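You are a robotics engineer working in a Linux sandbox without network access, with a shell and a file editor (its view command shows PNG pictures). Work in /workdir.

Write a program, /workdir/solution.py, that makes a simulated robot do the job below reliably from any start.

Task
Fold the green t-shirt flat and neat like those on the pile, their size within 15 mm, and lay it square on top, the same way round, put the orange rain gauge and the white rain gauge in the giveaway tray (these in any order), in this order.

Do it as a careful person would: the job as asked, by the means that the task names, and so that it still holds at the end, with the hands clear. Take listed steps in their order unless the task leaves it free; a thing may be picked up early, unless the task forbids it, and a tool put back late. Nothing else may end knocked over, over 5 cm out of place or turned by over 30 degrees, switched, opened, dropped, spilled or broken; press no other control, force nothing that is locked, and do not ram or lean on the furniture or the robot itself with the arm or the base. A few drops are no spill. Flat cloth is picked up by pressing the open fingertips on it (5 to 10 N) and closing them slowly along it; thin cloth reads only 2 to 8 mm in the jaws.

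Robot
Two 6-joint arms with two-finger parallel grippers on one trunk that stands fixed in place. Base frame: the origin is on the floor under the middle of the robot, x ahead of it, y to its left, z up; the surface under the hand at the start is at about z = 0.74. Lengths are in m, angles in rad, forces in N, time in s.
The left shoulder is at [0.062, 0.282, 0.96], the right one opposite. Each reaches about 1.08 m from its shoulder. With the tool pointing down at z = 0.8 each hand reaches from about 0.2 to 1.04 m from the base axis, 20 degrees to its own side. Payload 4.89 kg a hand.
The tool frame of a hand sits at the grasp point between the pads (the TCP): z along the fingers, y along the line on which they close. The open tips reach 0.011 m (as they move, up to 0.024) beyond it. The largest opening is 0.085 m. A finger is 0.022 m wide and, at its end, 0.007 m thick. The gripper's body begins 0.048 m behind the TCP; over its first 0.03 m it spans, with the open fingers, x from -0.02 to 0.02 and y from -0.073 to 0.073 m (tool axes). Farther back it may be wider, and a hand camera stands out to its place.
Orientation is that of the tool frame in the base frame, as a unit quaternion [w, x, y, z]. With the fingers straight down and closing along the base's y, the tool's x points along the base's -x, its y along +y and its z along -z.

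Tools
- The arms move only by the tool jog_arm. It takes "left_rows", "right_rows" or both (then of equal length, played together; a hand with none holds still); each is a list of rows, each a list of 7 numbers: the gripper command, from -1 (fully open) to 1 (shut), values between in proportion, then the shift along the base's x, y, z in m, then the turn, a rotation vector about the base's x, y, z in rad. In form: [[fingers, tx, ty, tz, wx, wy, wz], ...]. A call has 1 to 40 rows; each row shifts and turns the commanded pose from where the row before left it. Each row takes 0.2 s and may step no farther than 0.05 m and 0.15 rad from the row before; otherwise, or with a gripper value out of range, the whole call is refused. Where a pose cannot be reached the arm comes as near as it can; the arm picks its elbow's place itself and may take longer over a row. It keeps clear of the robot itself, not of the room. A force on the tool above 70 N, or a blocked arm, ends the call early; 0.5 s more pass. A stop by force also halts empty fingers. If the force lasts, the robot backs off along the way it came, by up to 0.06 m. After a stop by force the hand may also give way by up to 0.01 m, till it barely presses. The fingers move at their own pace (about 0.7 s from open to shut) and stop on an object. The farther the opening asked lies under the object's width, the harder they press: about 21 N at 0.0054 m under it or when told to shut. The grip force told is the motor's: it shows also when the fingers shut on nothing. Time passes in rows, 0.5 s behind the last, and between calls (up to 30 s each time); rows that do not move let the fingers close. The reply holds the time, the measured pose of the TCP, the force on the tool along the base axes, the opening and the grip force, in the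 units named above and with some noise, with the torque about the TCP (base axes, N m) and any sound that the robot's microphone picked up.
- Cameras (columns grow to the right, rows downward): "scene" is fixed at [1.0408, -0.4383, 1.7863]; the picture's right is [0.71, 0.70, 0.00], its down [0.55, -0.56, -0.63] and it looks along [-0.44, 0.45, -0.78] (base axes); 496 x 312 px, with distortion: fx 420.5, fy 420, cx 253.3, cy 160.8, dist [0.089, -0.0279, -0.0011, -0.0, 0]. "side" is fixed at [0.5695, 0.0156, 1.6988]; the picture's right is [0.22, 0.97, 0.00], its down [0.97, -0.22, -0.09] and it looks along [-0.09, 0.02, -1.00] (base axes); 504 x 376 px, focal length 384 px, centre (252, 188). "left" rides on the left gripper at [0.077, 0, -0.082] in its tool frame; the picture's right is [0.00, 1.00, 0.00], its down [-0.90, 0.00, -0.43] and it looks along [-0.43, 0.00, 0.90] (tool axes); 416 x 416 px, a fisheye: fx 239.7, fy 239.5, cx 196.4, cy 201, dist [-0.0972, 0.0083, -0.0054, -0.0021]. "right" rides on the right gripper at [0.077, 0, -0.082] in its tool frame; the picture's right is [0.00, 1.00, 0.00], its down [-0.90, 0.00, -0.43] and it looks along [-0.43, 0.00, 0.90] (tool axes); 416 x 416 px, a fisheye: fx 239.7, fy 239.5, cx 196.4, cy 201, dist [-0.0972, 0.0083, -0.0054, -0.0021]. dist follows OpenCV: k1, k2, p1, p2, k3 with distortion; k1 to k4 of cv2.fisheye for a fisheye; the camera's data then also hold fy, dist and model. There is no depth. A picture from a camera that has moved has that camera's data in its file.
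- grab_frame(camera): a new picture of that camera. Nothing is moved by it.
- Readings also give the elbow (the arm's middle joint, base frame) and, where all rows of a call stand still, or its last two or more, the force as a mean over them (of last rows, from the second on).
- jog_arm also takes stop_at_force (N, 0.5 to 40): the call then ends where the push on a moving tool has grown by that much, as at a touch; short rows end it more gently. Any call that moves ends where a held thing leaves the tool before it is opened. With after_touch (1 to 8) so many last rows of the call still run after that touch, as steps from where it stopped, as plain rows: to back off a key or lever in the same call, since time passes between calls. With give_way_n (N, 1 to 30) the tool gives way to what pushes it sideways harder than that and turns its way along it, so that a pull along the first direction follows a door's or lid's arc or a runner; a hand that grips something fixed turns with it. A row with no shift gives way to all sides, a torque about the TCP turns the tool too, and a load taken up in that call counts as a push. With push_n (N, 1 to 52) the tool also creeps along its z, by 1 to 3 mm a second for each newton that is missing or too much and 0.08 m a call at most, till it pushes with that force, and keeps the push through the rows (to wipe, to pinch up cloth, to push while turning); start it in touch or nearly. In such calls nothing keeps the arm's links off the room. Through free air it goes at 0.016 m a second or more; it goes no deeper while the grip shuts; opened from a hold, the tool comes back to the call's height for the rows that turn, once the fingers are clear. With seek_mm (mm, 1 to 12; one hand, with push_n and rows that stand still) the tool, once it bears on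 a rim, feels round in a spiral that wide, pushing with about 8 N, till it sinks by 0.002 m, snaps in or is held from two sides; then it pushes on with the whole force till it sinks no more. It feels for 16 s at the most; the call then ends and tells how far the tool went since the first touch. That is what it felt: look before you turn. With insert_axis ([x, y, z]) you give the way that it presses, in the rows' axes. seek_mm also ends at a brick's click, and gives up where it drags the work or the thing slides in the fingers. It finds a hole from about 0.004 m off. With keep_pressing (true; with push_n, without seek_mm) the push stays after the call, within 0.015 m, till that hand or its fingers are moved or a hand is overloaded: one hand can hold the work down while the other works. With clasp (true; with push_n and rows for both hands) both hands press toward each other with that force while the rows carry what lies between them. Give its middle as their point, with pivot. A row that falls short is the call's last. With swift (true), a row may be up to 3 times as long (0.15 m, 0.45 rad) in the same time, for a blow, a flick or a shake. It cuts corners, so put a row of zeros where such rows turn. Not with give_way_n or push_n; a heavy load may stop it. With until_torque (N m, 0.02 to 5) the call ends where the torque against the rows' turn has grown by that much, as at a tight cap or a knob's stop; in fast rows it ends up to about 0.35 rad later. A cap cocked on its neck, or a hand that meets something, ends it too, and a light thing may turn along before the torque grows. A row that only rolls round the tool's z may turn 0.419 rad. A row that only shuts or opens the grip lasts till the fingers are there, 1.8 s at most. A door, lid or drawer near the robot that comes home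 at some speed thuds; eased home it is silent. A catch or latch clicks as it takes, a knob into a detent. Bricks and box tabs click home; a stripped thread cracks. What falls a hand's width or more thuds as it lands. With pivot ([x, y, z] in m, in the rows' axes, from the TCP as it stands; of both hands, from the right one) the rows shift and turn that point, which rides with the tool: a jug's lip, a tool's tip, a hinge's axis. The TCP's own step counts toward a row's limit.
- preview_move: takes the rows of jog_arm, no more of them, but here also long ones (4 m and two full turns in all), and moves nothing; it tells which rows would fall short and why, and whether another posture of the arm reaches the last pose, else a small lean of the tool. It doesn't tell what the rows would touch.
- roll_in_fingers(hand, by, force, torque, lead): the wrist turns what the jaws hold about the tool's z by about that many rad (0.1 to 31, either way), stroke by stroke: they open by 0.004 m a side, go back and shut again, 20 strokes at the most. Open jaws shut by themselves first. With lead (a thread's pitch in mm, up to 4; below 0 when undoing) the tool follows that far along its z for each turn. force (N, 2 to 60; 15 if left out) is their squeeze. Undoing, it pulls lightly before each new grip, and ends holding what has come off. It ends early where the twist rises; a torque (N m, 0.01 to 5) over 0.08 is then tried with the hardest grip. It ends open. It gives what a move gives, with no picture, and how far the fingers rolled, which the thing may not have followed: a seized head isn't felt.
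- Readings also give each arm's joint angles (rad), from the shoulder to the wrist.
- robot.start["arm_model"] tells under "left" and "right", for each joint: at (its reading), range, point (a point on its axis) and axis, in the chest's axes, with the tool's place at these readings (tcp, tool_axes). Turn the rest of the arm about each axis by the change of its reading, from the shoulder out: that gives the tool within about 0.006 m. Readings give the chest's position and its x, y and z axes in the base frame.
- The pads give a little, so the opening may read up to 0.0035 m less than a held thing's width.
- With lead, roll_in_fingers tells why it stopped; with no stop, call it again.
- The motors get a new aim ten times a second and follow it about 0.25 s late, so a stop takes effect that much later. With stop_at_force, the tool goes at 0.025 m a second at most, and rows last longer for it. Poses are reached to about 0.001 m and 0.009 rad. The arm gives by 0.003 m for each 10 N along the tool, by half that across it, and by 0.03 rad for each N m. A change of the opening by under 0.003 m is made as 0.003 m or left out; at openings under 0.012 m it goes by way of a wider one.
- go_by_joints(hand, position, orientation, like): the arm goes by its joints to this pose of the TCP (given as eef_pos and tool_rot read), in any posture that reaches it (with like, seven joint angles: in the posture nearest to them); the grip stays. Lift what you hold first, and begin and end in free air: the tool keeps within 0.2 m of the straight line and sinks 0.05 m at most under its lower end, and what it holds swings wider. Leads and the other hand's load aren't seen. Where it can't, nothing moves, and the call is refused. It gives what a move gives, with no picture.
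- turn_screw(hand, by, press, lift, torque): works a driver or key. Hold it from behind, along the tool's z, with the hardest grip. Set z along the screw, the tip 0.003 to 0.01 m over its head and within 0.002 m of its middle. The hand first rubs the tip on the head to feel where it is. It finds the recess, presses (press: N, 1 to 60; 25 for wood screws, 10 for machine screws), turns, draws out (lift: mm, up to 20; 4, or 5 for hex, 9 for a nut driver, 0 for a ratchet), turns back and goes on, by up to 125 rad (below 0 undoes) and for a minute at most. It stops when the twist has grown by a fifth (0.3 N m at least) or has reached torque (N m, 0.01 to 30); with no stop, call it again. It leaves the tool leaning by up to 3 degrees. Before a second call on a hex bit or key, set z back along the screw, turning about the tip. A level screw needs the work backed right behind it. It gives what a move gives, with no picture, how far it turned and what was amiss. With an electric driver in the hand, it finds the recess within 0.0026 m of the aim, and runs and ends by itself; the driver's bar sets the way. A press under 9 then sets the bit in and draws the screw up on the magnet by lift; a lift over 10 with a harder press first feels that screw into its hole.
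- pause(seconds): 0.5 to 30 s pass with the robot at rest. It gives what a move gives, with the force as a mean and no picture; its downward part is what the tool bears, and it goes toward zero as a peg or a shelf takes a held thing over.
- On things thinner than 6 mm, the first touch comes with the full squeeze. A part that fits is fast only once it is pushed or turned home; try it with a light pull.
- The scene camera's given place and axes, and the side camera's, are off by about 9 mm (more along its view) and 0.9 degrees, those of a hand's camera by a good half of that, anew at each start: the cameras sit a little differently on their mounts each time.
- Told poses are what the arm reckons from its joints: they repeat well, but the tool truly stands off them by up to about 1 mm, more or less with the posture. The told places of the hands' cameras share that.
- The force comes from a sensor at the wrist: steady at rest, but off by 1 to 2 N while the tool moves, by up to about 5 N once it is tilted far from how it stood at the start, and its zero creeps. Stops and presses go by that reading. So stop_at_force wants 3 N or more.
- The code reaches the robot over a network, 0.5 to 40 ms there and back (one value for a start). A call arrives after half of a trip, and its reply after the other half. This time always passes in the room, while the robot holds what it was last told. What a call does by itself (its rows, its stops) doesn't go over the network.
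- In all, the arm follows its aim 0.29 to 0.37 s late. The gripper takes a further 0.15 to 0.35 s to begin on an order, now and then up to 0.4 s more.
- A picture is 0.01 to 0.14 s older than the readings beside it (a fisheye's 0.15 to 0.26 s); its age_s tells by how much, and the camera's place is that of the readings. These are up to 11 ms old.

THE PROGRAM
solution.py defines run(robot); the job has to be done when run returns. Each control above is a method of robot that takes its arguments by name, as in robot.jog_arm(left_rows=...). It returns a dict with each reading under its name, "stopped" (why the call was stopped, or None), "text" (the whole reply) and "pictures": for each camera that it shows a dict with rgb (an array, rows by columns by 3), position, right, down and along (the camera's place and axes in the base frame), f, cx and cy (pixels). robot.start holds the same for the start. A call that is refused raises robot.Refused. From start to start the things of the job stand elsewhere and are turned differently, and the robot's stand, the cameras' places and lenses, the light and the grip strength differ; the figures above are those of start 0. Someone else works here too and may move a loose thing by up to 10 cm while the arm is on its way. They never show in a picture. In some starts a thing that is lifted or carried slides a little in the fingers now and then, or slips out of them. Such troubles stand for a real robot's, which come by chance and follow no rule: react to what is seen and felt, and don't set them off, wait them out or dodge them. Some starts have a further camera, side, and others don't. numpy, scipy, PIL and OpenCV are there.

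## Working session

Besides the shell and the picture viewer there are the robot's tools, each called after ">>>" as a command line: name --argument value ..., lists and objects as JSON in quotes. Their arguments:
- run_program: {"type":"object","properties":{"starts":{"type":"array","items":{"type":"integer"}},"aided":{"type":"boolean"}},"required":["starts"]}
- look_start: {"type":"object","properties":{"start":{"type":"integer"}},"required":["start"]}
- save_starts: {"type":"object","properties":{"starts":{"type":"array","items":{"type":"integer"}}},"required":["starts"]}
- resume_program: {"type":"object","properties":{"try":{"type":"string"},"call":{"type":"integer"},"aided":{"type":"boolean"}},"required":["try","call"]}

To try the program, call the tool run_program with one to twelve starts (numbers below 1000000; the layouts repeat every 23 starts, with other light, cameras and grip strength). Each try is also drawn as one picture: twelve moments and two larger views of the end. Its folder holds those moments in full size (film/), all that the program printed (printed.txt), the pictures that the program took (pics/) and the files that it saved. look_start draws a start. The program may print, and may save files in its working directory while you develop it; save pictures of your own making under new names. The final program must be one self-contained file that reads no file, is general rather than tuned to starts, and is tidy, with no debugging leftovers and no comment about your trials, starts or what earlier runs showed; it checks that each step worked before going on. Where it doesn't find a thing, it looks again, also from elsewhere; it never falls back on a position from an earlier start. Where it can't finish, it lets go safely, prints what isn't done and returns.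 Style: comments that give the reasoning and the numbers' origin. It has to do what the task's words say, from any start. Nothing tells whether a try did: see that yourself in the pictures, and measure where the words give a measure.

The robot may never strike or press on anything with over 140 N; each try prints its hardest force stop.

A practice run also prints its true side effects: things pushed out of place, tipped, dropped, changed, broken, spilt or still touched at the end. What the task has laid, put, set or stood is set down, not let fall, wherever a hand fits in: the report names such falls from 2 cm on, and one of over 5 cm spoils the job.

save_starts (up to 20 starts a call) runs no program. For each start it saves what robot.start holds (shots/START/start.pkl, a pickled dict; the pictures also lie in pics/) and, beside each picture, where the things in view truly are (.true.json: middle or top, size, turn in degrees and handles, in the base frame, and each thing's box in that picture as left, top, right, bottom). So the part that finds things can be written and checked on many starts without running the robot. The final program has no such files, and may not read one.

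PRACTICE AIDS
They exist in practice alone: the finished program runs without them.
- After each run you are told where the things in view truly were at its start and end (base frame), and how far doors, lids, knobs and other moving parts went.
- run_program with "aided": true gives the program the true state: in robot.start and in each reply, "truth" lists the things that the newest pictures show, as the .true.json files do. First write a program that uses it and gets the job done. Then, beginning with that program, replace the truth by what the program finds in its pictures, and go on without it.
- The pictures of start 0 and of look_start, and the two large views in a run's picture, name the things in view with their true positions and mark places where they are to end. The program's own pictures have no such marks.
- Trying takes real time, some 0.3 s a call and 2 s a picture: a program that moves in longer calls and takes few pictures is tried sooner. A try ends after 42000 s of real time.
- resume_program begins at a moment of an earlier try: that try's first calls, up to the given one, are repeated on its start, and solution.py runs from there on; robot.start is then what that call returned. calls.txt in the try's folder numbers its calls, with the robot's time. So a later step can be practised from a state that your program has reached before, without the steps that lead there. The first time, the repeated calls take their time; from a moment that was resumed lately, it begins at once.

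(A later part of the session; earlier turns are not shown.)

```bash
cd /workdir && cat src/f_shirt.py src/g_run.py
```

```text
# ---------------------------------------------------------------------------------------------------------
# The shirt

FOLD = -0.229  # the fold across the middle comes out 9 mm below the pinches, at half the shirt's length
SIDE_FOLD = 0.104  # half the pile's width, less the fold's own roundness


def laying_steps(hold, half, pile, pile_way):
    """The carry to the pile and the Z that is laid on it. Hung from its left fold line, the halved shirt is drawn
    across the pile to the right, which lays down the right sleeve and side; going back lays the body over them,
    and the left sleeve and side trail beneath the hands. Moves are taut, so the hands' path sets both edges."""
    fold, way, length = half
    # A little stretch keeps the held line from sagging.
    span = hold.line + 0.008 * direction(hold.line)
    line, left = span * pile_way / way, 1j * pile_way
    middle = pile + pile_way * (((hold.middle - fold) / way).real - length / 2)

    def over(across, height, tilt=0.0, lean=0.0):
        # While the cloth hangs free its folded end is held lower, or that edge would curl up.
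        return hold.at(middle + across * left - tilt * height * pile_way, line * np.cos(tilt) * turned(tilt),
                       PILE_TOP + height, abs(line) * np.sin(tilt), -lean * left)
    lifted = hold.middle - 0.2j * way, span, PILE_TOP + 0.39
    carry = [hold.at(hold.middle - 0.03j * way, span, TABLE + 0.08), hold.at(*lifted, 0.03),
             *hold.swung(lifted, (middle + 0.2 * left - 0.05 * pile_way, line, lifted[2]), 0.04), over(0.2, 0.32, 0.2)]
    lay = [over(0.08, 0.26, 0.2), over(0, 0.2, 0.1), over(-0.06, 0.17), over(-0.2, 0.17), over(-0.1, 0.15),
           over(0.044, 0.05, lean=0.55), over(0.094, 0.022, lean=0.55)]
    return carry, lay


class Shirt:
    def __init__(self, arms, table, pile):
        self.arms, self.table, self.pile = arms, table, pile
        # The middle of the work: within both arms' reach, between the pile and the things set aside.
        self.spot = complex(min(table.near + 0.25, 0.84), np.clip(0, pile.middle.imag + 0.47, table.left - 0.48))
        self.grid = Grid(complex(table.near - 0.08, self.spot.imag - 0.6), complex(table.near + 0.68, self.spot.imag + 0.48),
                         0.0015)
        self.seen = None

    # Looking

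    def shape(self, cam):
        view = colours(cam, self.grid.points, TABLE + 0.004)
        found = blobs(cloth_mask(view) & ~self.pile.hides(cam, self.grid.points), 0.01 / self.grid.step ** 2)
        if not found:
            raise Setback("the shirt is not to be seen")
        return Shape(self.grid, view, found[0])

    def look(self, point=None):
        """The shirt in the right hand's picture; if it is not well inside that, it is looked at from over it."""
        places = self.table.lookouts("right", self.spot if point is None else point)
        for _ in range(len(places)):
            point = places.pop(0)
            cam = self.arms.view("right", point, 1.13, left=self.table.rest("left"))
            try:
                self.seen = self.shape(cam)
            except Setback:
                continue
            if abs(self.seen.middle + 0.02 - point) < 0.07:
                return self.seen
            places.insert(0, self.seen.middle + 0.02)
        raise Setback("the shirt is not to be seen")

    # Holding

    def pinch(self, poses, opening=0.045):
        """Press the tips on the cloth (the arm's give makes that about 8 N) and close them along it."""
        if poses is None:
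            raise Setback("there is no way to reach the cloth there")
        for deeper in (0, 0.002):
            def above(dz):
                return {h: shifted(p, dz=dz - deeper) for h, p in poses.items()}
            self.arms.travel(above(0.08), above(0.018), {**above(0), "time": 0.4}, {h + "_grip": 0 for h in poses},
                             **{h + "_grip": opening for h in poses})
            if all(self.arms.width(h) > PLY for h in poses):
                self.arms.holding.update(poses)
                return poses
            self.release(poses)
        raise Setback("the fingers found no cloth")

    def tip_pinch(self, hand, tip, inward, surface=TABLE, turn=0.0):
        return plan_pinch({hand: (tip + 0.017 * inward, 1j * inward)}, surface, turn,
                          standing=self.arms.pose(HANDS[hand == "left"]))

    def release(self, hands=HANDS, opening=0.038):
        """Open, and draw the fingers back along themselves, which leaves the pinched fold where it lies."""
        self.arms.holding.difference_update(hands)
        drawn = {h: advanced(self.arms.pose(h), -0.035) for h in hands}
        back, up = ({h: leaned(h, cx(p), p[2] + dz, p[3], cx(p[4:])) for h, p in drawn.items()} for dz in (0, 0.05))
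        self.arms.move({h + "_grip": opening for h in hands}, {**back, "speed": 0.175}, {**up, "speed": 0.4}, swift=True)

    def put_down(self):
        """After a setback the free hands stand aside, and cloth that is still held is trailed down on the table.
        Its lowest point, which is a free corner, then lies to the left."""
        arms = self.arms
        holders = [h for h in HANDS if h in arms.holding and arms.width(h) > PLY][-1:]
        arms.holding.clear()
        for hand in HANDS:
            if hand not in holders:
                arms.play({hand + "_grip": 0.05}, {hand: shifted(arms.pose(hand), -0.02, 0.06)})
                arms.play({hand: self.table.rest(hand)}, speed=0.5, swift=True)
        for hand in holders:
            end = complex(self.spot.real - 0.04, max(self.spot.imag - 0.15, self.pile.middle.imag + 0.2))
            start = complex(end.real, min(end.imag + 0.3, self.table.left - 0.25))
            arms.play({hand: shifted(arms.pose(hand), -0.03, 0.08)}, {hand: nearly_over(hand, start, 1.3)}, STILL,
                      {hand: leaned(hand, end, TABLE + 0.04)}, speed=0.3, swift=True)
            self.release([hand])

    def hang(self, hold, middle, line, z, way, tilt=0.0, first=0.1):
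        """Lift the cloth to hang there, or as little farther that way as the arms need to reach; returns where."""
        for _ in range(15):
            if in_reach(hold.at(middle - 0.015 * way, line, z, tilt)):
                break
            middle += 0.015 * way
        raised = (hold.middle + 0.2 * (middle - hold.middle), hold.line * turned(0.1 * turn_between(hold.line, line)),
                  TABLE + first)
        self.arms.move(hold.at(*raised), *hold.swung(raised, (middle, line, z), tilt), {"time": 0.2}, speed=0.3, swift=True)
        return middle

    def drag_down(self, hold, start, goal, line, depth, tilt=0.0, lean=0.0):
        """Lower hanging cloth at 45 degrees or flatter, so that it lies down taut behind the hands. Fingers that
        lean back lay the pinched fold down flat."""
        way = direction(goal - start)
        self.arms.move(hold.at(start, line, TABLE + min(depth, abs(goal - start) - 0.02), tilt),
                       hold.at(goal - 0.07 * way, line, TABLE + 0.052, lean=-lean * way),
                       {**hold.at(goal, line, TABLE + 0.012, lean=-lean * way), "speed": 0.12})

    # Spreading

    def free_tip(self, shirt, attempt):
        """The tip to hang the shirt from. The sleeve to the left of the print is best: the shirt then lands face up."""
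        mark = shirt.lettering()
        sleeves = shirt.sleeve_tip([1 if shirt.shows_print else -1]), shirt.sleeve_tip()
        outer = shirt.line[shirt.line.imag > shirt.middle.imag] - shirt.middle
        tips = ([shirt.tip(1j * mark[1])] if mark else []) + [sleeve[1:] for sleeve in sleeves if sleeve[0] < 0.007]
        tips += [shirt.tip(direction(outer[np.argmax(np.abs(outer))])), shirt.tip(1), shirt.tip(-1j), shirt.tip(-1)]
        tips = [tip for tip in tips if tip[0].real > self.table.near + 0.01 and any(self.tip_pinch(h, *tip) for h in HANDS)]
        if not tips:
            raise Setback("no part of the shirt is within reach")
        return tips[attempt % len(tips)]

    def lay_by_diagonal(self, tip, inward):
        """Hung from one corner, the shirt's lowest point is the opposite one. Laid down by these two, it shows a third.
        The left hand keeps its corner. Returns the shirt as it then lies."""
        arms, spot = self.arms, self.spot
        if self.tip_pinch("right", tip, inward) is None:
            arms.travel({"right": self.table.rest("right")})
            self.pinch(self.tip_pinch("left", tip, inward))
            self.put_down()
            tip, inward = self.look().tip(-1j)
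        self.pinch(self.tip_pinch("right", tip, inward))

        def right(y, z):
            return {"right": nearly_over("right", spot - 0.02 + 1j * y, z)}
        # The diagonal is 0.55 long: the shirt hangs clear, and is then trailed down with its tail toward the left hand.
        arms.move({"right": arms.raised("right", 0.08)}, {**right(0.1, 1.36), "speed": 0.4}, {"time": 0.6},
                  right(0, 1.25), right(-0.26, 1.165),
                  {**right(-0.4, 0.98), "left": leaned("left", spot + 0.03 + 0.08j, TABLE, beyond=0.36)},
                  STILL, speed=0.3, swift=True)
        tip, inward = self.shape(arms.picture("left")).tip(1j)
        if tip.imag < spot.imag - 0.14:
            raise Setback("the shirt hung short, so it was not held by a corner")
        self.pinch(self.tip_pinch("left", tip, inward))
        hold = Hold({h: pose(cx(arms.pose(h)), TABLE) for h in HANDS})
        start = self.hang(hold, spot - 0.15 - 0.05j, 0.42j, 1.117, -1)
        arms.move(STILL, hold.at(start, 0.42j, 1.057), {**hold.at(start + 0.33, 0.42j, TABLE + 0.027), "speed": 0.25})
        self.release(["right"])
        # The left hand leans out of the view.
        p = arms.pose("left")
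        arms.move({"left": leaned("left", cx(p), p[2], 0, -0.4j)}, swift=True)
        return self.shape(arms.view("right", spot - 0.05 - 0.1j, 1.17))

    def shake_out(self, tip, inward):
        """Held by a sleeve and the hem's corner on the same side, the shirt falls open. It is laid by one diagonal
        after another till that sleeve lies free beside the left hand with the print up."""
        arms, spot = self.arms, self.spot
        for _ in range(4):
            shirt = self.lay_by_diagonal(tip, inward)
            misfit, tip, inward = shirt.sleeve_tip()
            if misfit < 0.012 and shirt.shows_print and tip.imag > spot.imag - 0.05:
                break
            if misfit > 0.008:
                tip, inward = shirt.tip(-1)
            self.release(["left"])
            arms.travel({"left": self.table.rest("left")})
        else:
            raise Setback("no free sleeve shows beside the hem")
        p = arms.pose("left")
        hold = Hold({"left": p, **self.pinch(self.tip_pinch("right", tip, inward, turn=turn_between(cx(p) - tip, 1j)))})
        # The line from the sleeve's tip to the hem's corner slants by 0.28 against the side seam.
        line, z = direction(0.28 + 1j), TABLE + 0.507
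        start = self.hang(hold, spot + 0.33 + 0.06j, 0.28 * line, z, -1, 0.05)
        if arms.touches(hold.at(start, 0.335 * line, z, 0.05)):
            line *= abs(cx(arms.pose("left") - arms.pose("right"))) - 0.03
        else:
            line *= 0.335
        self.drag_down(hold, start, complex(max(start.real - 0.53, self.table.near - 0.01), start.imag), line, 0.497, 0.05)
        self.release()

    def hem_pinch(self, shirt):
        """Poses at both corners of a hem that lies straight, and the way from it to the collar; else None."""
        misfit, origin, way = shirt.match(HEM_PIECE)
        if misfit > 0.0105:
            return None
        corners = [shirt.tip(way * (1j * side - 1), origin + way * mirrored(HEM_CORNER, side))[0]
                   + way * (0.022 - 0.02j * side) for side in (1, -1)]
        corners.sort(key=lambda corner: -(corner * turned(-1)).real)
        for left, right in (corners, corners[::-1]):
            poses = plan_pinch({"left": (left, way), "right": (right, way)}, turn=turn_between(left - right, 1))
            if poses and min(left.real, right.real) > self.table.near + 0.01:
                return poses, way
        return None

    def lay_by_hem(self, poses, way, face_up):
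        """Hung from its hem the shirt sheds every fold. It is then drawn away from its front, which so comes up."""
        hold = Hold(self.pinch(poses))
        front = (way if face_up else -way) / hold.line
        drag, span = -1j * np.sign(front.imag), min(abs(hold.line) + 0.005, 0.32)
        goal = complex(min(self.table.near + 0.24, 0.83), self.spot.imag + 0.03) + 0.235 * drag
        start = self.hang(hold, goal - 0.5 * drag, span, TABLE + 0.5, drag)
        self.drag_down(hold, start, goal, span, 0.455)
        self.release()

    # Folding

    def middle_pinch(self, shirt):
        """Poses for the fold across the middle; None unless the shirt lies face up at its full width there.
        Each pinch is measured from the lettering and, where that shows, from the armpit on its side."""
        mark = shirt.lettering()
        if mark is None:
            return None
        middle, way = mark
        targets = {}
        for hand in HANDS:
            out = SIDE[hand] * 1j * way
            armpit = shirt.notch(middle + HALF_CHEST * out)
            off = 0 if armpit is None else ((armpit - middle) / way).real
            point = middle + way * (FOLD - LETTERING + off / 2)
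            half = shirt.reach(point, out)
            if abs(off) > 0.02 or abs(half - HALF_CHEST + 0.004) > 0.022 or shirt.reach(point, -way) < 0.1:
                return None
            targets[hand] = point + out * (half - 0.02), way
        # On a far table the pinches move inward to stay on the table and within reach.
        for inset in (0, 0.015, 0.03):
            moved = {h: (point - SIDE[h] * 1j * way * inset, way) for h, (point, _) in targets.items()}
            poses = plan_pinch(moved, turn=turn_between(1j * way, 1))
            if poses and min(point.real for point, _ in moved.values()) > self.table.near + 0.012:
                return poses
        return None

    def fold_half(self, poses):
        """Pinched at both ends of a line and lifted, cloth hangs folded along it, and the fold is straight
        because it is taut. Drawn toward the hem's side, the lower half ends underneath; a slide of 0.12 beyond
        the hanging length pulls it flat."""
        hold = Hold(self.pinch(poses, 0.04))
        span, near = abs(hold.line), self.table.near
        # On a far table the fold lies farther left, for the left arm's reach and to leave room for the pile.
        fold = complex(min(near + 0.24, 0.82), min(self.spot.imag + 0.12 + 1.5 * max(near - 0.43, 0), 0.25,
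                                                   self.table.left - 0.26))
        start = self.hang(hold, fold - 0.35j, span, TABLE + 0.28, 1j, first=0.2)
        self.drag_down(hold, start, fold, span, 0.23, lean=0.5)
        self.release(opening=0.03)

    def halved(self, shirt):
        """Middle of the fold, way to the collar and length of a shirt that is well folded in half, else None."""
        mark = shirt.lettering()
        if mark is None:
            return None
        fold, out, bow = shirt.edge(mark[0], -mark[1], 0.11)
        # The collar's points make the length, or the hem where it shows beyond the sloping shoulders.
        length = max(shirt.reach(fold + 1j * out * across, -out) for across in (-0.1, -0.058, 0.058, 0.1))
        if abs(fold - mark[0]) > 0.06 or bow > 0.01 or abs(np.angle(-out / mark[1])) > 0.07:
            return None
        return (fold, -out, length) if abs(length - PILE_SIZE.real) < 0.013 else None

    def halve(self):
        """Look, do the step that fits what is seen, and look again, till the shirt lies folded in half."""
        since_shake, stuck, before = [], 0, None
        for _ in range(14):
            shirt = self.look(None if before else self.seen.middle + 0.02)
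            if self.halved(shirt):
                return
            # A step that has left the shirt as it was is not tried in the same way again.
            same = before is not None and abs(shirt.middle - before.middle) < 0.01 and abs(shirt.area - before.area) < 0.002
            stuck, before = (stuck + 1) * same, shirt
            try:
                middle = since_shake.count("half") < 2 and self.middle_pinch(shirt)
                hem = not middle and since_shake.count("hem") < 2 and self.hem_pinch(shirt)
                if middle:
                    since_shake.append("half")
                    self.fold_half(middle)
                elif hem:
                    since_shake.append("hem")
                    self.lay_by_hem(*hem, shirt.shows_print)
                else:
                    since_shake.clear()
                    self.shake_out(*self.free_tip(shirt, stuck))
            except Setback as setback:
                print("Once more:", setback)
                self.put_down()
        raise Setback("the shirt would not fold in half")

    def side_pinch(self, half):
        """Poses on the left fold line of the halved shirt, near the fold and on the shoulder."""
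        fold, way, length = half
        points = [fold + way * (along + 1j * SIDE_FOLD) for along in (0.014, length - 0.046)]
        poses = plan_pinch({h: (point, 1j * way) for h, point in zip(HANDS, points)}, TABLE + 2 * PLY,
                           np.angle(1 / way), -0.35j)
        if poses is None:
            raise Setback("the halved shirt is out of reach")
        return poses

    def can_lay(self, poses, half, middle, way, clearance):
        steps = sum(laying_steps(Hold(poses), half, middle, way), [])
        return in_reach(*steps) and least_gap(steps, 2) > clearance

    def fetch_pile(self, poses, half):
        """Slide the pile to where both hands reach all over it: not far, and best along an arc by which it can be
        pushed back."""
        home, home_way = self.pile.home = self.pile.home or (self.pile.middle, self.pile.way)
        goals = []
        for x in np.arange(max(self.table.near + 0.14, 0.46), self.table.near + 0.42, 0.02):
            for y in np.arange(home.imag, self.seen.line.imag.min() - 0.145, 0.02):
                chord = complex(x, y) - home
                arc = 2 * np.angle(chord / (1j * home_way))
                for way in turned(np.arange(-0.4, 0.15, 0.1)):
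                    turn = np.angle(way / home_way)
                    # The left hand has to get to the right of the pile's near end.
                    stretch = abs(complex(x, y) - way * (0.11 + 0.2j) - cx(BASE["left"]))
                    if stretch < 1.08 and abs(turn) < min(abs(chord) / 0.45 + 0.1, 0.8):
                        goals.append((abs(chord) + 0.5 * abs(chord.real) + 0.3 * abs(chord) * abs(turn - arc)
                                      + 0.1 * abs(turn) + 3 * max(stretch - 1.02, 0), complex(x, y), way))
        for _, goal, way in sorted(goals, key=lambda goal: goal[0]):
            # The pile stays about a centimetre behind the fingers.
            if self.pile.can_return(goal, way) and all(self.can_lay(poses, half, goal - short, way, CLEARANCE)
                                                       for short in (0.02j, 0)):
                self.pile.slide(goal, way)
                return
        raise Setback("there is no place at which both hands reach the pile")

    def lay_on_pile(self):
        self.pile.locate()
        for _ in range(4):
            half = self.halved(self.seen)
            if half is None:
                raise Setback("the halved shirt was disturbed")
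            poses = self.side_pinch(half)
            if self.can_lay(poses, half, self.pile.middle, self.pile.way, CLEARANCE - 0.005):
                break
            self.fetch_pile(poses, half)
            self.look(self.seen.middle + 0.02)
        else:
            raise Setback("the pile does not come within reach")
        carry, lay = laying_steps(Hold(self.pinch(poses, 0.04)), half, self.pile.middle, self.pile.way)
        self.arms.move(*carry, STILL, speed=0.3, swift=True)
        self.arms.move(*lay[:-1], {**lay[-1], "speed": 0.09}, speed=0.2)
        self.release(opening=0.03)

    def flaw(self):
        """What is amiss with the shirt on the pile, or None; the pile is from now on known by the shirt's drop."""
        pile, z = self.pile, PILE_TOP + 0.02
        self.arms.travel({"left": self.table.rest("left")})
        grid = around(pile.middle, 0.24, 0.001)
        view = colours(pile.picture(), grid.points, z)
        stack = Shape(grid, view, blobs(cloth_mask(view), 1)[0])
        drop = min(drops(grid, view), key=lambda drop: abs(drop[0] - pile.middle), default=None)
        if drop is None:
            return "its print is covered"
        pile.mark = (drop[0] - pile.middle) / pile.way, drop[1] / pile.way, z
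        mark = stack.lettering()
        if mark is None:
            return "it is creased"
        if abs(np.angle(mark[1] / pile.way)) > 0.12 or abs(pile.mark[0] + 0.029) > 0.02:
            return "it does not lie square"
        if not inside(stack.line, pile.middle, pile.way, PILE_SIZE + 0.03 + 0.03j).all():
            return "it sticks out"
        return None

    def take_off_pile(self):
        """Whatever of the shirt is on the pile goes back on the table."""
        pile = self.pile
        try:
            try:
                poses = self.tip_pinch("right", *self.shape(pile.picture()).tip(1j))
            except Setback:
                poses = None
            self.pinch(poses or self.tip_pinch("right", pile.middle + 0.03j * pile.way, pile.way, PILE_TOP + 3 * PLY))
        except Setback as setback:
            print("Once more:", setback)
        self.put_down()
        pile.mark = PILE_MARK

    def fold_onto_pile(self):
        """Returns what is still amiss after the last attempt, or None."""
        for attempts_left in (2, 1, 0):
            self.halve()
            try:
                self.lay_on_pile()
                flaw = self.flaw()
            except Setback as setback:
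                flaw = str(setback)
                self.put_down()
            if flaw is None or not attempts_left and self.pile.mark is not PILE_MARK:
                return flaw
            print("Once more:", flaw)
            self.take_off_pile()
            self.pile.push_home()
        raise Setback("the shirt is not folded on the pile")
# ---------------------------------------------------------------------------------------------------------

def run(robot):
    arms, undone = Arms(robot), []

    def attempt(step):
        try:
            step()
            return True
        except (Setback, robot.Refused) as setback:
            undone.append(str(setback))
            return False

    try:
        table = Table(arms)
        pile = Pile(arms, table)
        shirt = Shirt(arms, table, pile)
        heap = shirt.look(pile.middle + 0.35j)
        arms.travel({"right": table.rest("right")})
        giveaways = Giveaways(arms, table, heap.line)
    except (Setback, robot.Refused) as setback:
        print("Nothing is done:", setback)
        return

    def fold():
        flaw = shirt.fold_onto_pile()
        if flaw:
            undone.append("the shirt is on the pile, but " + flaw)

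    folded = attempt(giveaways.set_aside) and attempt(fold)
    if arms.holding:
        attempt(shirt.put_down)
    attempt(pile.push_home)
    attempt(lambda: arms.travel({"right": table.rest("right")}))
    attempt(giveaways.restore_tray)
    if folded:
        attempt(giveaways.fill_tray)
    else:
        undone.append("the shirt is not on the pile, so the gauges were not put in the tray")
    attempt(lambda: arms.travel({h: table.rest(h) for h in HANDS}))
    print("Not done: " + "; ".join(undone) if undone else "The shirt is on the pile and both gauges are in the tray.")
```

```bash
cd /workdir && cat src/b_pictures.py
```

```text
# ---------------------------------------------------------------------------------------------------------
# Pictures

AXES = ("right", "down", "along")


def project(cam, points):
    """Pixels of points in a hand camera (cv2.fisheye's model); the lens shows about 1 rad round its axis."""
    x, y, z = ((points - cam["position"]) @ cam[axis] for axis in AXES)
    r, k = np.hypot(x, y) + 1e-12, cam["dist"]
    t = np.arctan2(r, z)
    scale = t * np.polyval([k[3], k[2], k[1], k[0], 1], t * t) / r
    pixels = np.stack([cam["cx"] + cam["f"] * x * scale, cam["cy"] + cam["fy"] * y * scale], -1)
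    return np.where(t[..., None] < 1.0, pixels, -9)


def colours(cam, points, z):
    """The picture's colours at a table of points at one height; black where they are out of view."""
    pixels = project(cam, xyz(points, z)).astype(np.float32)
    return cv2.remap(cam["rgb"], pixels[..., 0], pixels[..., 1], cv2.INTER_LINEAR).astype(np.float32)


def remounted(cam, error):
    """The camera shifted and turned by an error that is given along its own axes."""
    axes = np.array([cam[k] for k in AXES]).T
    true_axes = axes @ Rotation.from_rotvec(error[3:]).as_matrix()
    return {**cam, "position": cam["position"] + axes @ error[:3], **dict(zip(AXES, true_axes.T))}


def fit_mount(sightings, guess):
    """A hand camera's mount error, a mark's place and the misfit in pixels, from the mark's pixels in many poses.
    The weights are 0.3 px of noise and the mount's stated tolerance of 5 mm and half a degree."""
    def misfit(x):
        pixels = [project(remounted(cam, x[:6]), x[6:]) - pixel for cam, pixel in sightings]
        return np.concatenate([np.ravel(pixels) / 0.3, x[:3] / 0.005, x[3:6] / 0.009])
    fit = least_squares(misfit, np.r_[np.zeros(6), guess], loss="soft_l1", f_scale=2, x_scale=0.01)
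    return fit.x[:6], fit.x[6:], 0.3 * np.sqrt(np.mean(fit.fun[:-6] ** 2))


class Grid:
    """A level raster between two corners, drawn as the robot sees it: ahead is up, left is left."""

    def __init__(self, low, high, step):
        self.corner, self.step = high, step
        rows, columns = np.indices(np.round(vec(high - low) / step).astype(int))
        self.points = self.place(rows, columns)

    def place(self, rows, columns):
        return self.corner - self.step * (rows + 1j * columns)

    def index(self, points):
        return np.moveaxis(vec(self.corner - points), -1, 0) / self.step


def around(point, radius, step):
    return Grid(point - radius * (1 + 1j), point + radius * (1 + 1j), step)


def inside(points, middle, way, size):
    """Which points lie in a rectangle whose size is its length along way + i * its width."""
    off = (points - middle) / way
    return (np.abs(off.real) < size.real / 2) & (np.abs(off.imag) < size.imag / 2)


def least_box(points, way):
    """Middle, way (of its four, the nearest to the given one) and size of the least rectangle round points."""
    turn = turned(np.radians(cv2.minAreaRect((vec(points) * 1e3).astype(np.float32))[2]))
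    turn *= 1j ** np.round(np.angle(way / turn) / (np.pi / 2))
    points = points / turn
    low, high = complex(points.real.min(), points.imag.min()), complex(points.real.max(), points.imag.max())
    return turn * (low + high) / 2, turn, high - low


def chroma(view):
    """Shares of red, green and blue, which shadows hardly change."""
    view = cv2.GaussianBlur(view, (0, 0), 0.8) + 3
    return np.moveaxis(view / view.sum(-1, keepdims=True), -1, 0)


def blobs(mask, least):
    """The connected parts of a mask that have at least so many cells, largest first."""
    labels, _ = ndimage.label(mask)
    sizes = np.bincount(labels.ravel())[1:]
    return [labels == k + 1 for k in np.argsort(-sizes) if sizes[k] >= least]


def brightness_steps(cam, line, way, distances):
    """How the brightness jumps across a line in the table's plane that is shifted that way by each distance."""
    light = np.log(colours(cam, line + way * distances[:, None], TABLE).mean(-1) + 20)
    return np.median(ndimage.gaussian_filter1d(light, 1.5, axis=0, order=1), axis=1)


# The gauges are tubes, 0.04 wide at the mouth, on dark feet 0.048 wide.
GAUGES = ("orange", "white")
GAUGE_HEIGHT, FOOT_TOP = 0.095, 0.004
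TRAY_SIZE, TRAY_RIM = 0.16 + 0.13j, TABLE + 0.04


def gauge_scores(cam, colour, places):
    """How much each place looks like that gauge standing on the table, as the least of four log contrasts. The white
    tube has the table's colour, but both show a lighter tube, a dark mouth and the front of a dark foot, which is
    grey unlike the tray's blue wall."""
    places = places[:, None]
    arc = direction(cx(cam["position"]) - places) * turned(np.linspace(-1.3, 1.3, 9))
    foot = colours(cam, places + 0.0205 * arc, TABLE + FOOT_TOP) + 10
    grey, foot = 1.1 - 1.3 * np.abs(np.log(foot[..., 2] / foot[..., 0])).mean(1), foot.max(-1)
    ground = colours(cam, places + 0.03 * arc, TABLE).max(-1) + 10
    base, wall = (colours(cam, places + 0.018 * arc[:, 3:6], TABLE + height) + 10 for height in (0.025, 0.06))
    mouth = colours(cam, places + 0.011 * turned(np.arange(6) * np.pi / 3), TABLE + GAUGE_HEIGHT) + 10
    ring = np.sort(np.log(ground / foot), 1)[:, :6].mean(1)
    tube = np.log(np.minimum(wall.max(-1).min(1), 1.15 * base.max(-1).mean(1)) / foot.mean(1)) + 0.1
    hollow = np.log(ground.mean(1) / mouth.min(-1).mean(1)) + 0.2
    red, green_, blue = np.log(wall.mean(1)).T
    orange = red - blue > 0.35
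    tinted = orange if colour == "orange" else ~orange & (np.abs(red - green_) < 0.2)
    return np.min([ring, tube, hollow, grey], 0) * tinted


def find_gauge(cam, colour, places):
    """The gauge's place, to a millimetre, from among places a few millimetres apart; None if it does not show.
    A gauge in plain view scores 0.6 and more; other things seldom reach 0.5."""
    for _ in range(2):
        places = places.ravel()
        scores = gauge_scores(cam, colour, places)
        place = places[(scores >= scores.max() - 0.1) & (np.abs(places - places[np.argmax(scores)]) < 0.008)].mean()
        places = around(place, 0.008, 0.001).points
    return place if scores.max() > 0.52 else None


def rim_chroma(cam, grid):
    """Chroma at the height of the tray's rim. The table fills most of the view, so it serves as white."""
    view = colours(cam, grid.points, TRAY_RIM)
    return chroma(view / np.median(view[view.sum(-1) > 0], axis=0) * 150)


def find_tray(cam, grid):
    """Middle and long way of the blue rectangle that is nearest to the tray's rim in size, or None."""
    red, green_, blue = rim_chroma(cam, grid)
    best, tolerance = None, 0.05
    for mask in blobs((blue > 0.43) & (green_ > red + 0.035), 0.008 / grid.step ** 2):
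        for way in (1, 1j):
            middle, way, size = least_box(grid.points[mask], way)
            if abs(size - TRAY_SIZE) < tolerance:
                best, tolerance = (middle, way), abs(size - TRAY_SIZE)
    return best


def tray_load(cam, middle, way):
    """Points on each gauge that is in the tray; from right above they are patches on its blue floor."""
    grid = around(middle, 0.2, 0.002)
    red, _, blue = rim_chroma(cam, grid)
    within, orange = inside(grid.points, middle, way, TRAY_SIZE - 0.012 - 0.012j), red > blue + 0.15
    masks = ndimage.binary_fill_holes(orange), (blue < 0.4) & ~ndimage.binary_dilation(orange, iterations=3)
    patches = [blobs(ndimage.binary_opening(mask & within, iterations=3), 0.0007 / grid.step ** 2) for mask in masks]
    return {colour: grid.points[found[0]] for colour, found in zip(GAUGES, patches) if found}


def green(view):
    red, green_, blue = np.moveaxis(view, -1, 0)
    return (green_ > 1.5 * blue + 4) & (green_ > 1.05 * red)


def drops(grid, view):
    """Middle and way to the collar of each dark drop that is printed on green cloth; its point shows the way."""
    cloth, blue, found = green(view), chroma(view)[2], []
    if cloth.any():
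        ink = ndimage.binary_fill_holes(cloth) & (blue > 0.5 * (np.median(blue[cloth]) + 0.45))
        for mask in blobs(ink, 0.0012 / grid.step ** 2):
            middle = grid.points[mask].mean()
            points = grid.points[mask] - middle
            axis = direction(np.sqrt(np.sum(points ** 2)))
            found.append((middle, axis * np.sign(np.sum((points / axis).real ** 3))))
    return found


def find_drop(cam, near, z):
    grid = around(near, 0.13, 0.001)
    return min(drops(grid, colours(cam, grid.points, z)), key=lambda drop: abs(drop[0] - near), default=None)


def cloth_mask(view):
    """Green cloth with its print; the edge lies halfway between the table's colour and the cloth's."""
    sure = green(view)
    if sure.sum() < 50:
        return sure
    tint = cv2.GaussianBlur(view[..., 1] - view[..., 2], (0, 0), 0.8)
    rim = ndimage.binary_dilation(sure, iterations=12) & ~ndimage.binary_dilation(sure, iterations=6)
    edge = tint > 0.5 * (np.median(tint[sure]) + np.median(tint[rim]))
    mask = sure | (edge & ndimage.binary_dilation(sure, iterations=4))
    return ndimage.binary_fill_holes(ndimage.binary_opening(mask))


def resampled(points, step):
    """A closed polygon as points at equal steps."""
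    points = np.append(points, points[0])
    run = np.r_[0, np.cumsum(np.abs(np.diff(points)))]
    return np.interp(np.arange(0, run[-1] - step / 2, step), run, points)


# The flat shirt, measured from above: real toward the collar, imaginary to its left, 0 between the collar's points.
HALF_OUTLINE = np.array([-0.019, -0.014 + 0.03j, 0.058j, -0.05 + 0.149j, -0.135 + 0.265j, -0.213 + 0.195j,
                         -0.197 + 0.167j, -0.478 + 0.168j])
SLEEVE_TIP, HEM_CORNER = HALF_OUTLINE[[4, 7]]
LETTERING, HALF_CHEST = -0.197, 0.178  # the line of letters runs from armpit to armpit
STEP = 0.002
PATTERN = resampled(np.r_[HALF_OUTLINE, HALF_OUTLINE[:0:-1].conj()], STEP)
# Stretches of that outline by distance from the neck: collar with one sleeve, and hem with 0.1 of each seam.
SLEEVE_PIECE, HEM_PIECE = (-0.075, 0.37), (0.63, len(PATTERN) * STEP - 0.63)


def mirrored(point, side):
    return point.real + 1j * side * point.imag


class Shape:
    """Cloth as seen from above: its points, its outline and its print."""

    def __init__(self, grid, view, mask):
        self.grid, self.view, self.points = grid, view, grid.points[mask]
        self.middle, self.area = self.points.mean(), len(self.points) * grid.step ** 2
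        contour = max(cv2.findContours(mask.astype(np.uint8), cv2.RETR_EXTERNAL, cv2.CHAIN_APPROX_NONE)[0], key=len)
        columns, rows = ndimage.gaussian_filter1d(contour[:, 0].astype(float), 1.5, axis=0, mode="wrap").T
        self.line = resampled(grid.place(rows, columns), STEP)
        self.drop = next((middle for middle, _ in drops(grid, view) if np.abs(self.points - middle).min() < 0.005), None)
        inked = ndimage.binary_dilation(mask, iterations=10) & (view[..., 2] > 1.3 * view[..., 1] + 5)
        self.shows_print = inked.sum() * grid.step ** 2 > 0.0002

    def lettering(self):
        """The middle of the line of small letters under the drop and the way from it to the collar, or None.
        The letters are not resolved, but their line is bluer than the cloth 8 mm above and below it."""
        if self.drop is None:
            return None
        ways, below = turned(np.arange(-np.pi, np.pi, 0.008)), np.arange(0.035, 0.078, 0.001)
        places = self.drop + ways[:, None, None] * (1j * np.linspace(-0.07, 0.07, 48) - below[:, None])
        red, _, blue = chroma(self.view)
        ink = ndimage.map_coordinates(blue - red, self.grid.index(places), order=1)
        ridge = np.clip(ink[:, 8:-8] - np.maximum(ink[:, :-16], ink[:, 16:]), -0.03, 0.15)
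        # Each third of the line has to show, so that a fold over part of it is noticed.
        thirds = ridge.reshape(len(ways), -1, 3, 16).mean(-1)
        i, j = np.unravel_index(np.argmax(thirds.sum(-1)), thirds.shape[:2])
        return (self.drop - ways[i] * below[j + 8], ways[i]) if thirds[i, j].min() > 0.02 else None

    def notch(self, near):
        """The sharpest inward corner of the outline within 3 cm of a point, or None if it bends under 30 degrees."""
        bend = np.angle((self.line - np.roll(self.line, 7)) / (np.roll(self.line, -7) - self.line))
        bend[np.abs(self.line - near) > 0.03] = 0
        return self.line[np.argmax(bend)] if bend.max() > 0.5 else None

    def match(self, piece, side=1):
        """Misfit, origin and way of the pattern with that piece laid on the stretch of the outline that fits best."""
        first, last = sorted(int(round(side * end / STEP)) for end in piece)
        part = PATTERN[np.arange(first, last) % len(PATTERN)]
        windows = self.line[(np.arange(len(self.line))[:, None] + np.arange(len(part))) % len(self.line)]
        middles, shape = windows.mean(1), part - part.mean()
        ways = direction((windows - middles[:, None]) @ shape.conj())
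        misfits = np.sqrt(np.mean(np.abs(windows - middles[:, None] - ways[:, None] * shape) ** 2, 1))
        k = np.argmin(misfits)
        return misfits[k], middles[k] - ways[k] * part.mean(), ways[k]

    def tip(self, way, near=None):
        """The farthest point that way (within 3 cm of near, if given), and the way from it into the cloth."""
        line = self.line if near is None else self.line[np.argsort(np.abs(self.line - near))[:30]]
        tip = line[np.argmax((line / way).real)]
        return tip, direction(self.points[np.abs(self.points - tip) < 0.04].mean() - tip)

    def sleeve_tip(self, sides=(1, -1)):
        """The misfit of the flattest sleeve, its tip and the way from there into the cloth."""
        misfit, origin, way, side = min((self.match(SLEEVE_PIECE, side) + (side,) for side in sides), key=lambda m: m[0])
        return (misfit, *self.tip(way * mirrored(0.1 + 1j, side), origin + way * mirrored(SLEEVE_TIP, side)))

    def reach(self, point, way):
        """How far that way from a point the cloth ends."""
        line = (self.line - point) / way
        return line.real[np.abs(line.imag) < 1.5 * STEP].max(initial=0)

    def edge(self, origin, out, half):
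        """The line fitted to the edge that lies outward from origin: its middle, its normal and its largest bow."""
        across = np.linspace(-half, half, 21)
        depth = np.array([self.reach(origin + 1j * out * a, out) for a in across])
        slope, offset = np.polyfit(across, depth, 1)
        return origin + out * offset, out * turned(-np.arctan(slope)), np.abs(depth - offset - slope * across).max()
```

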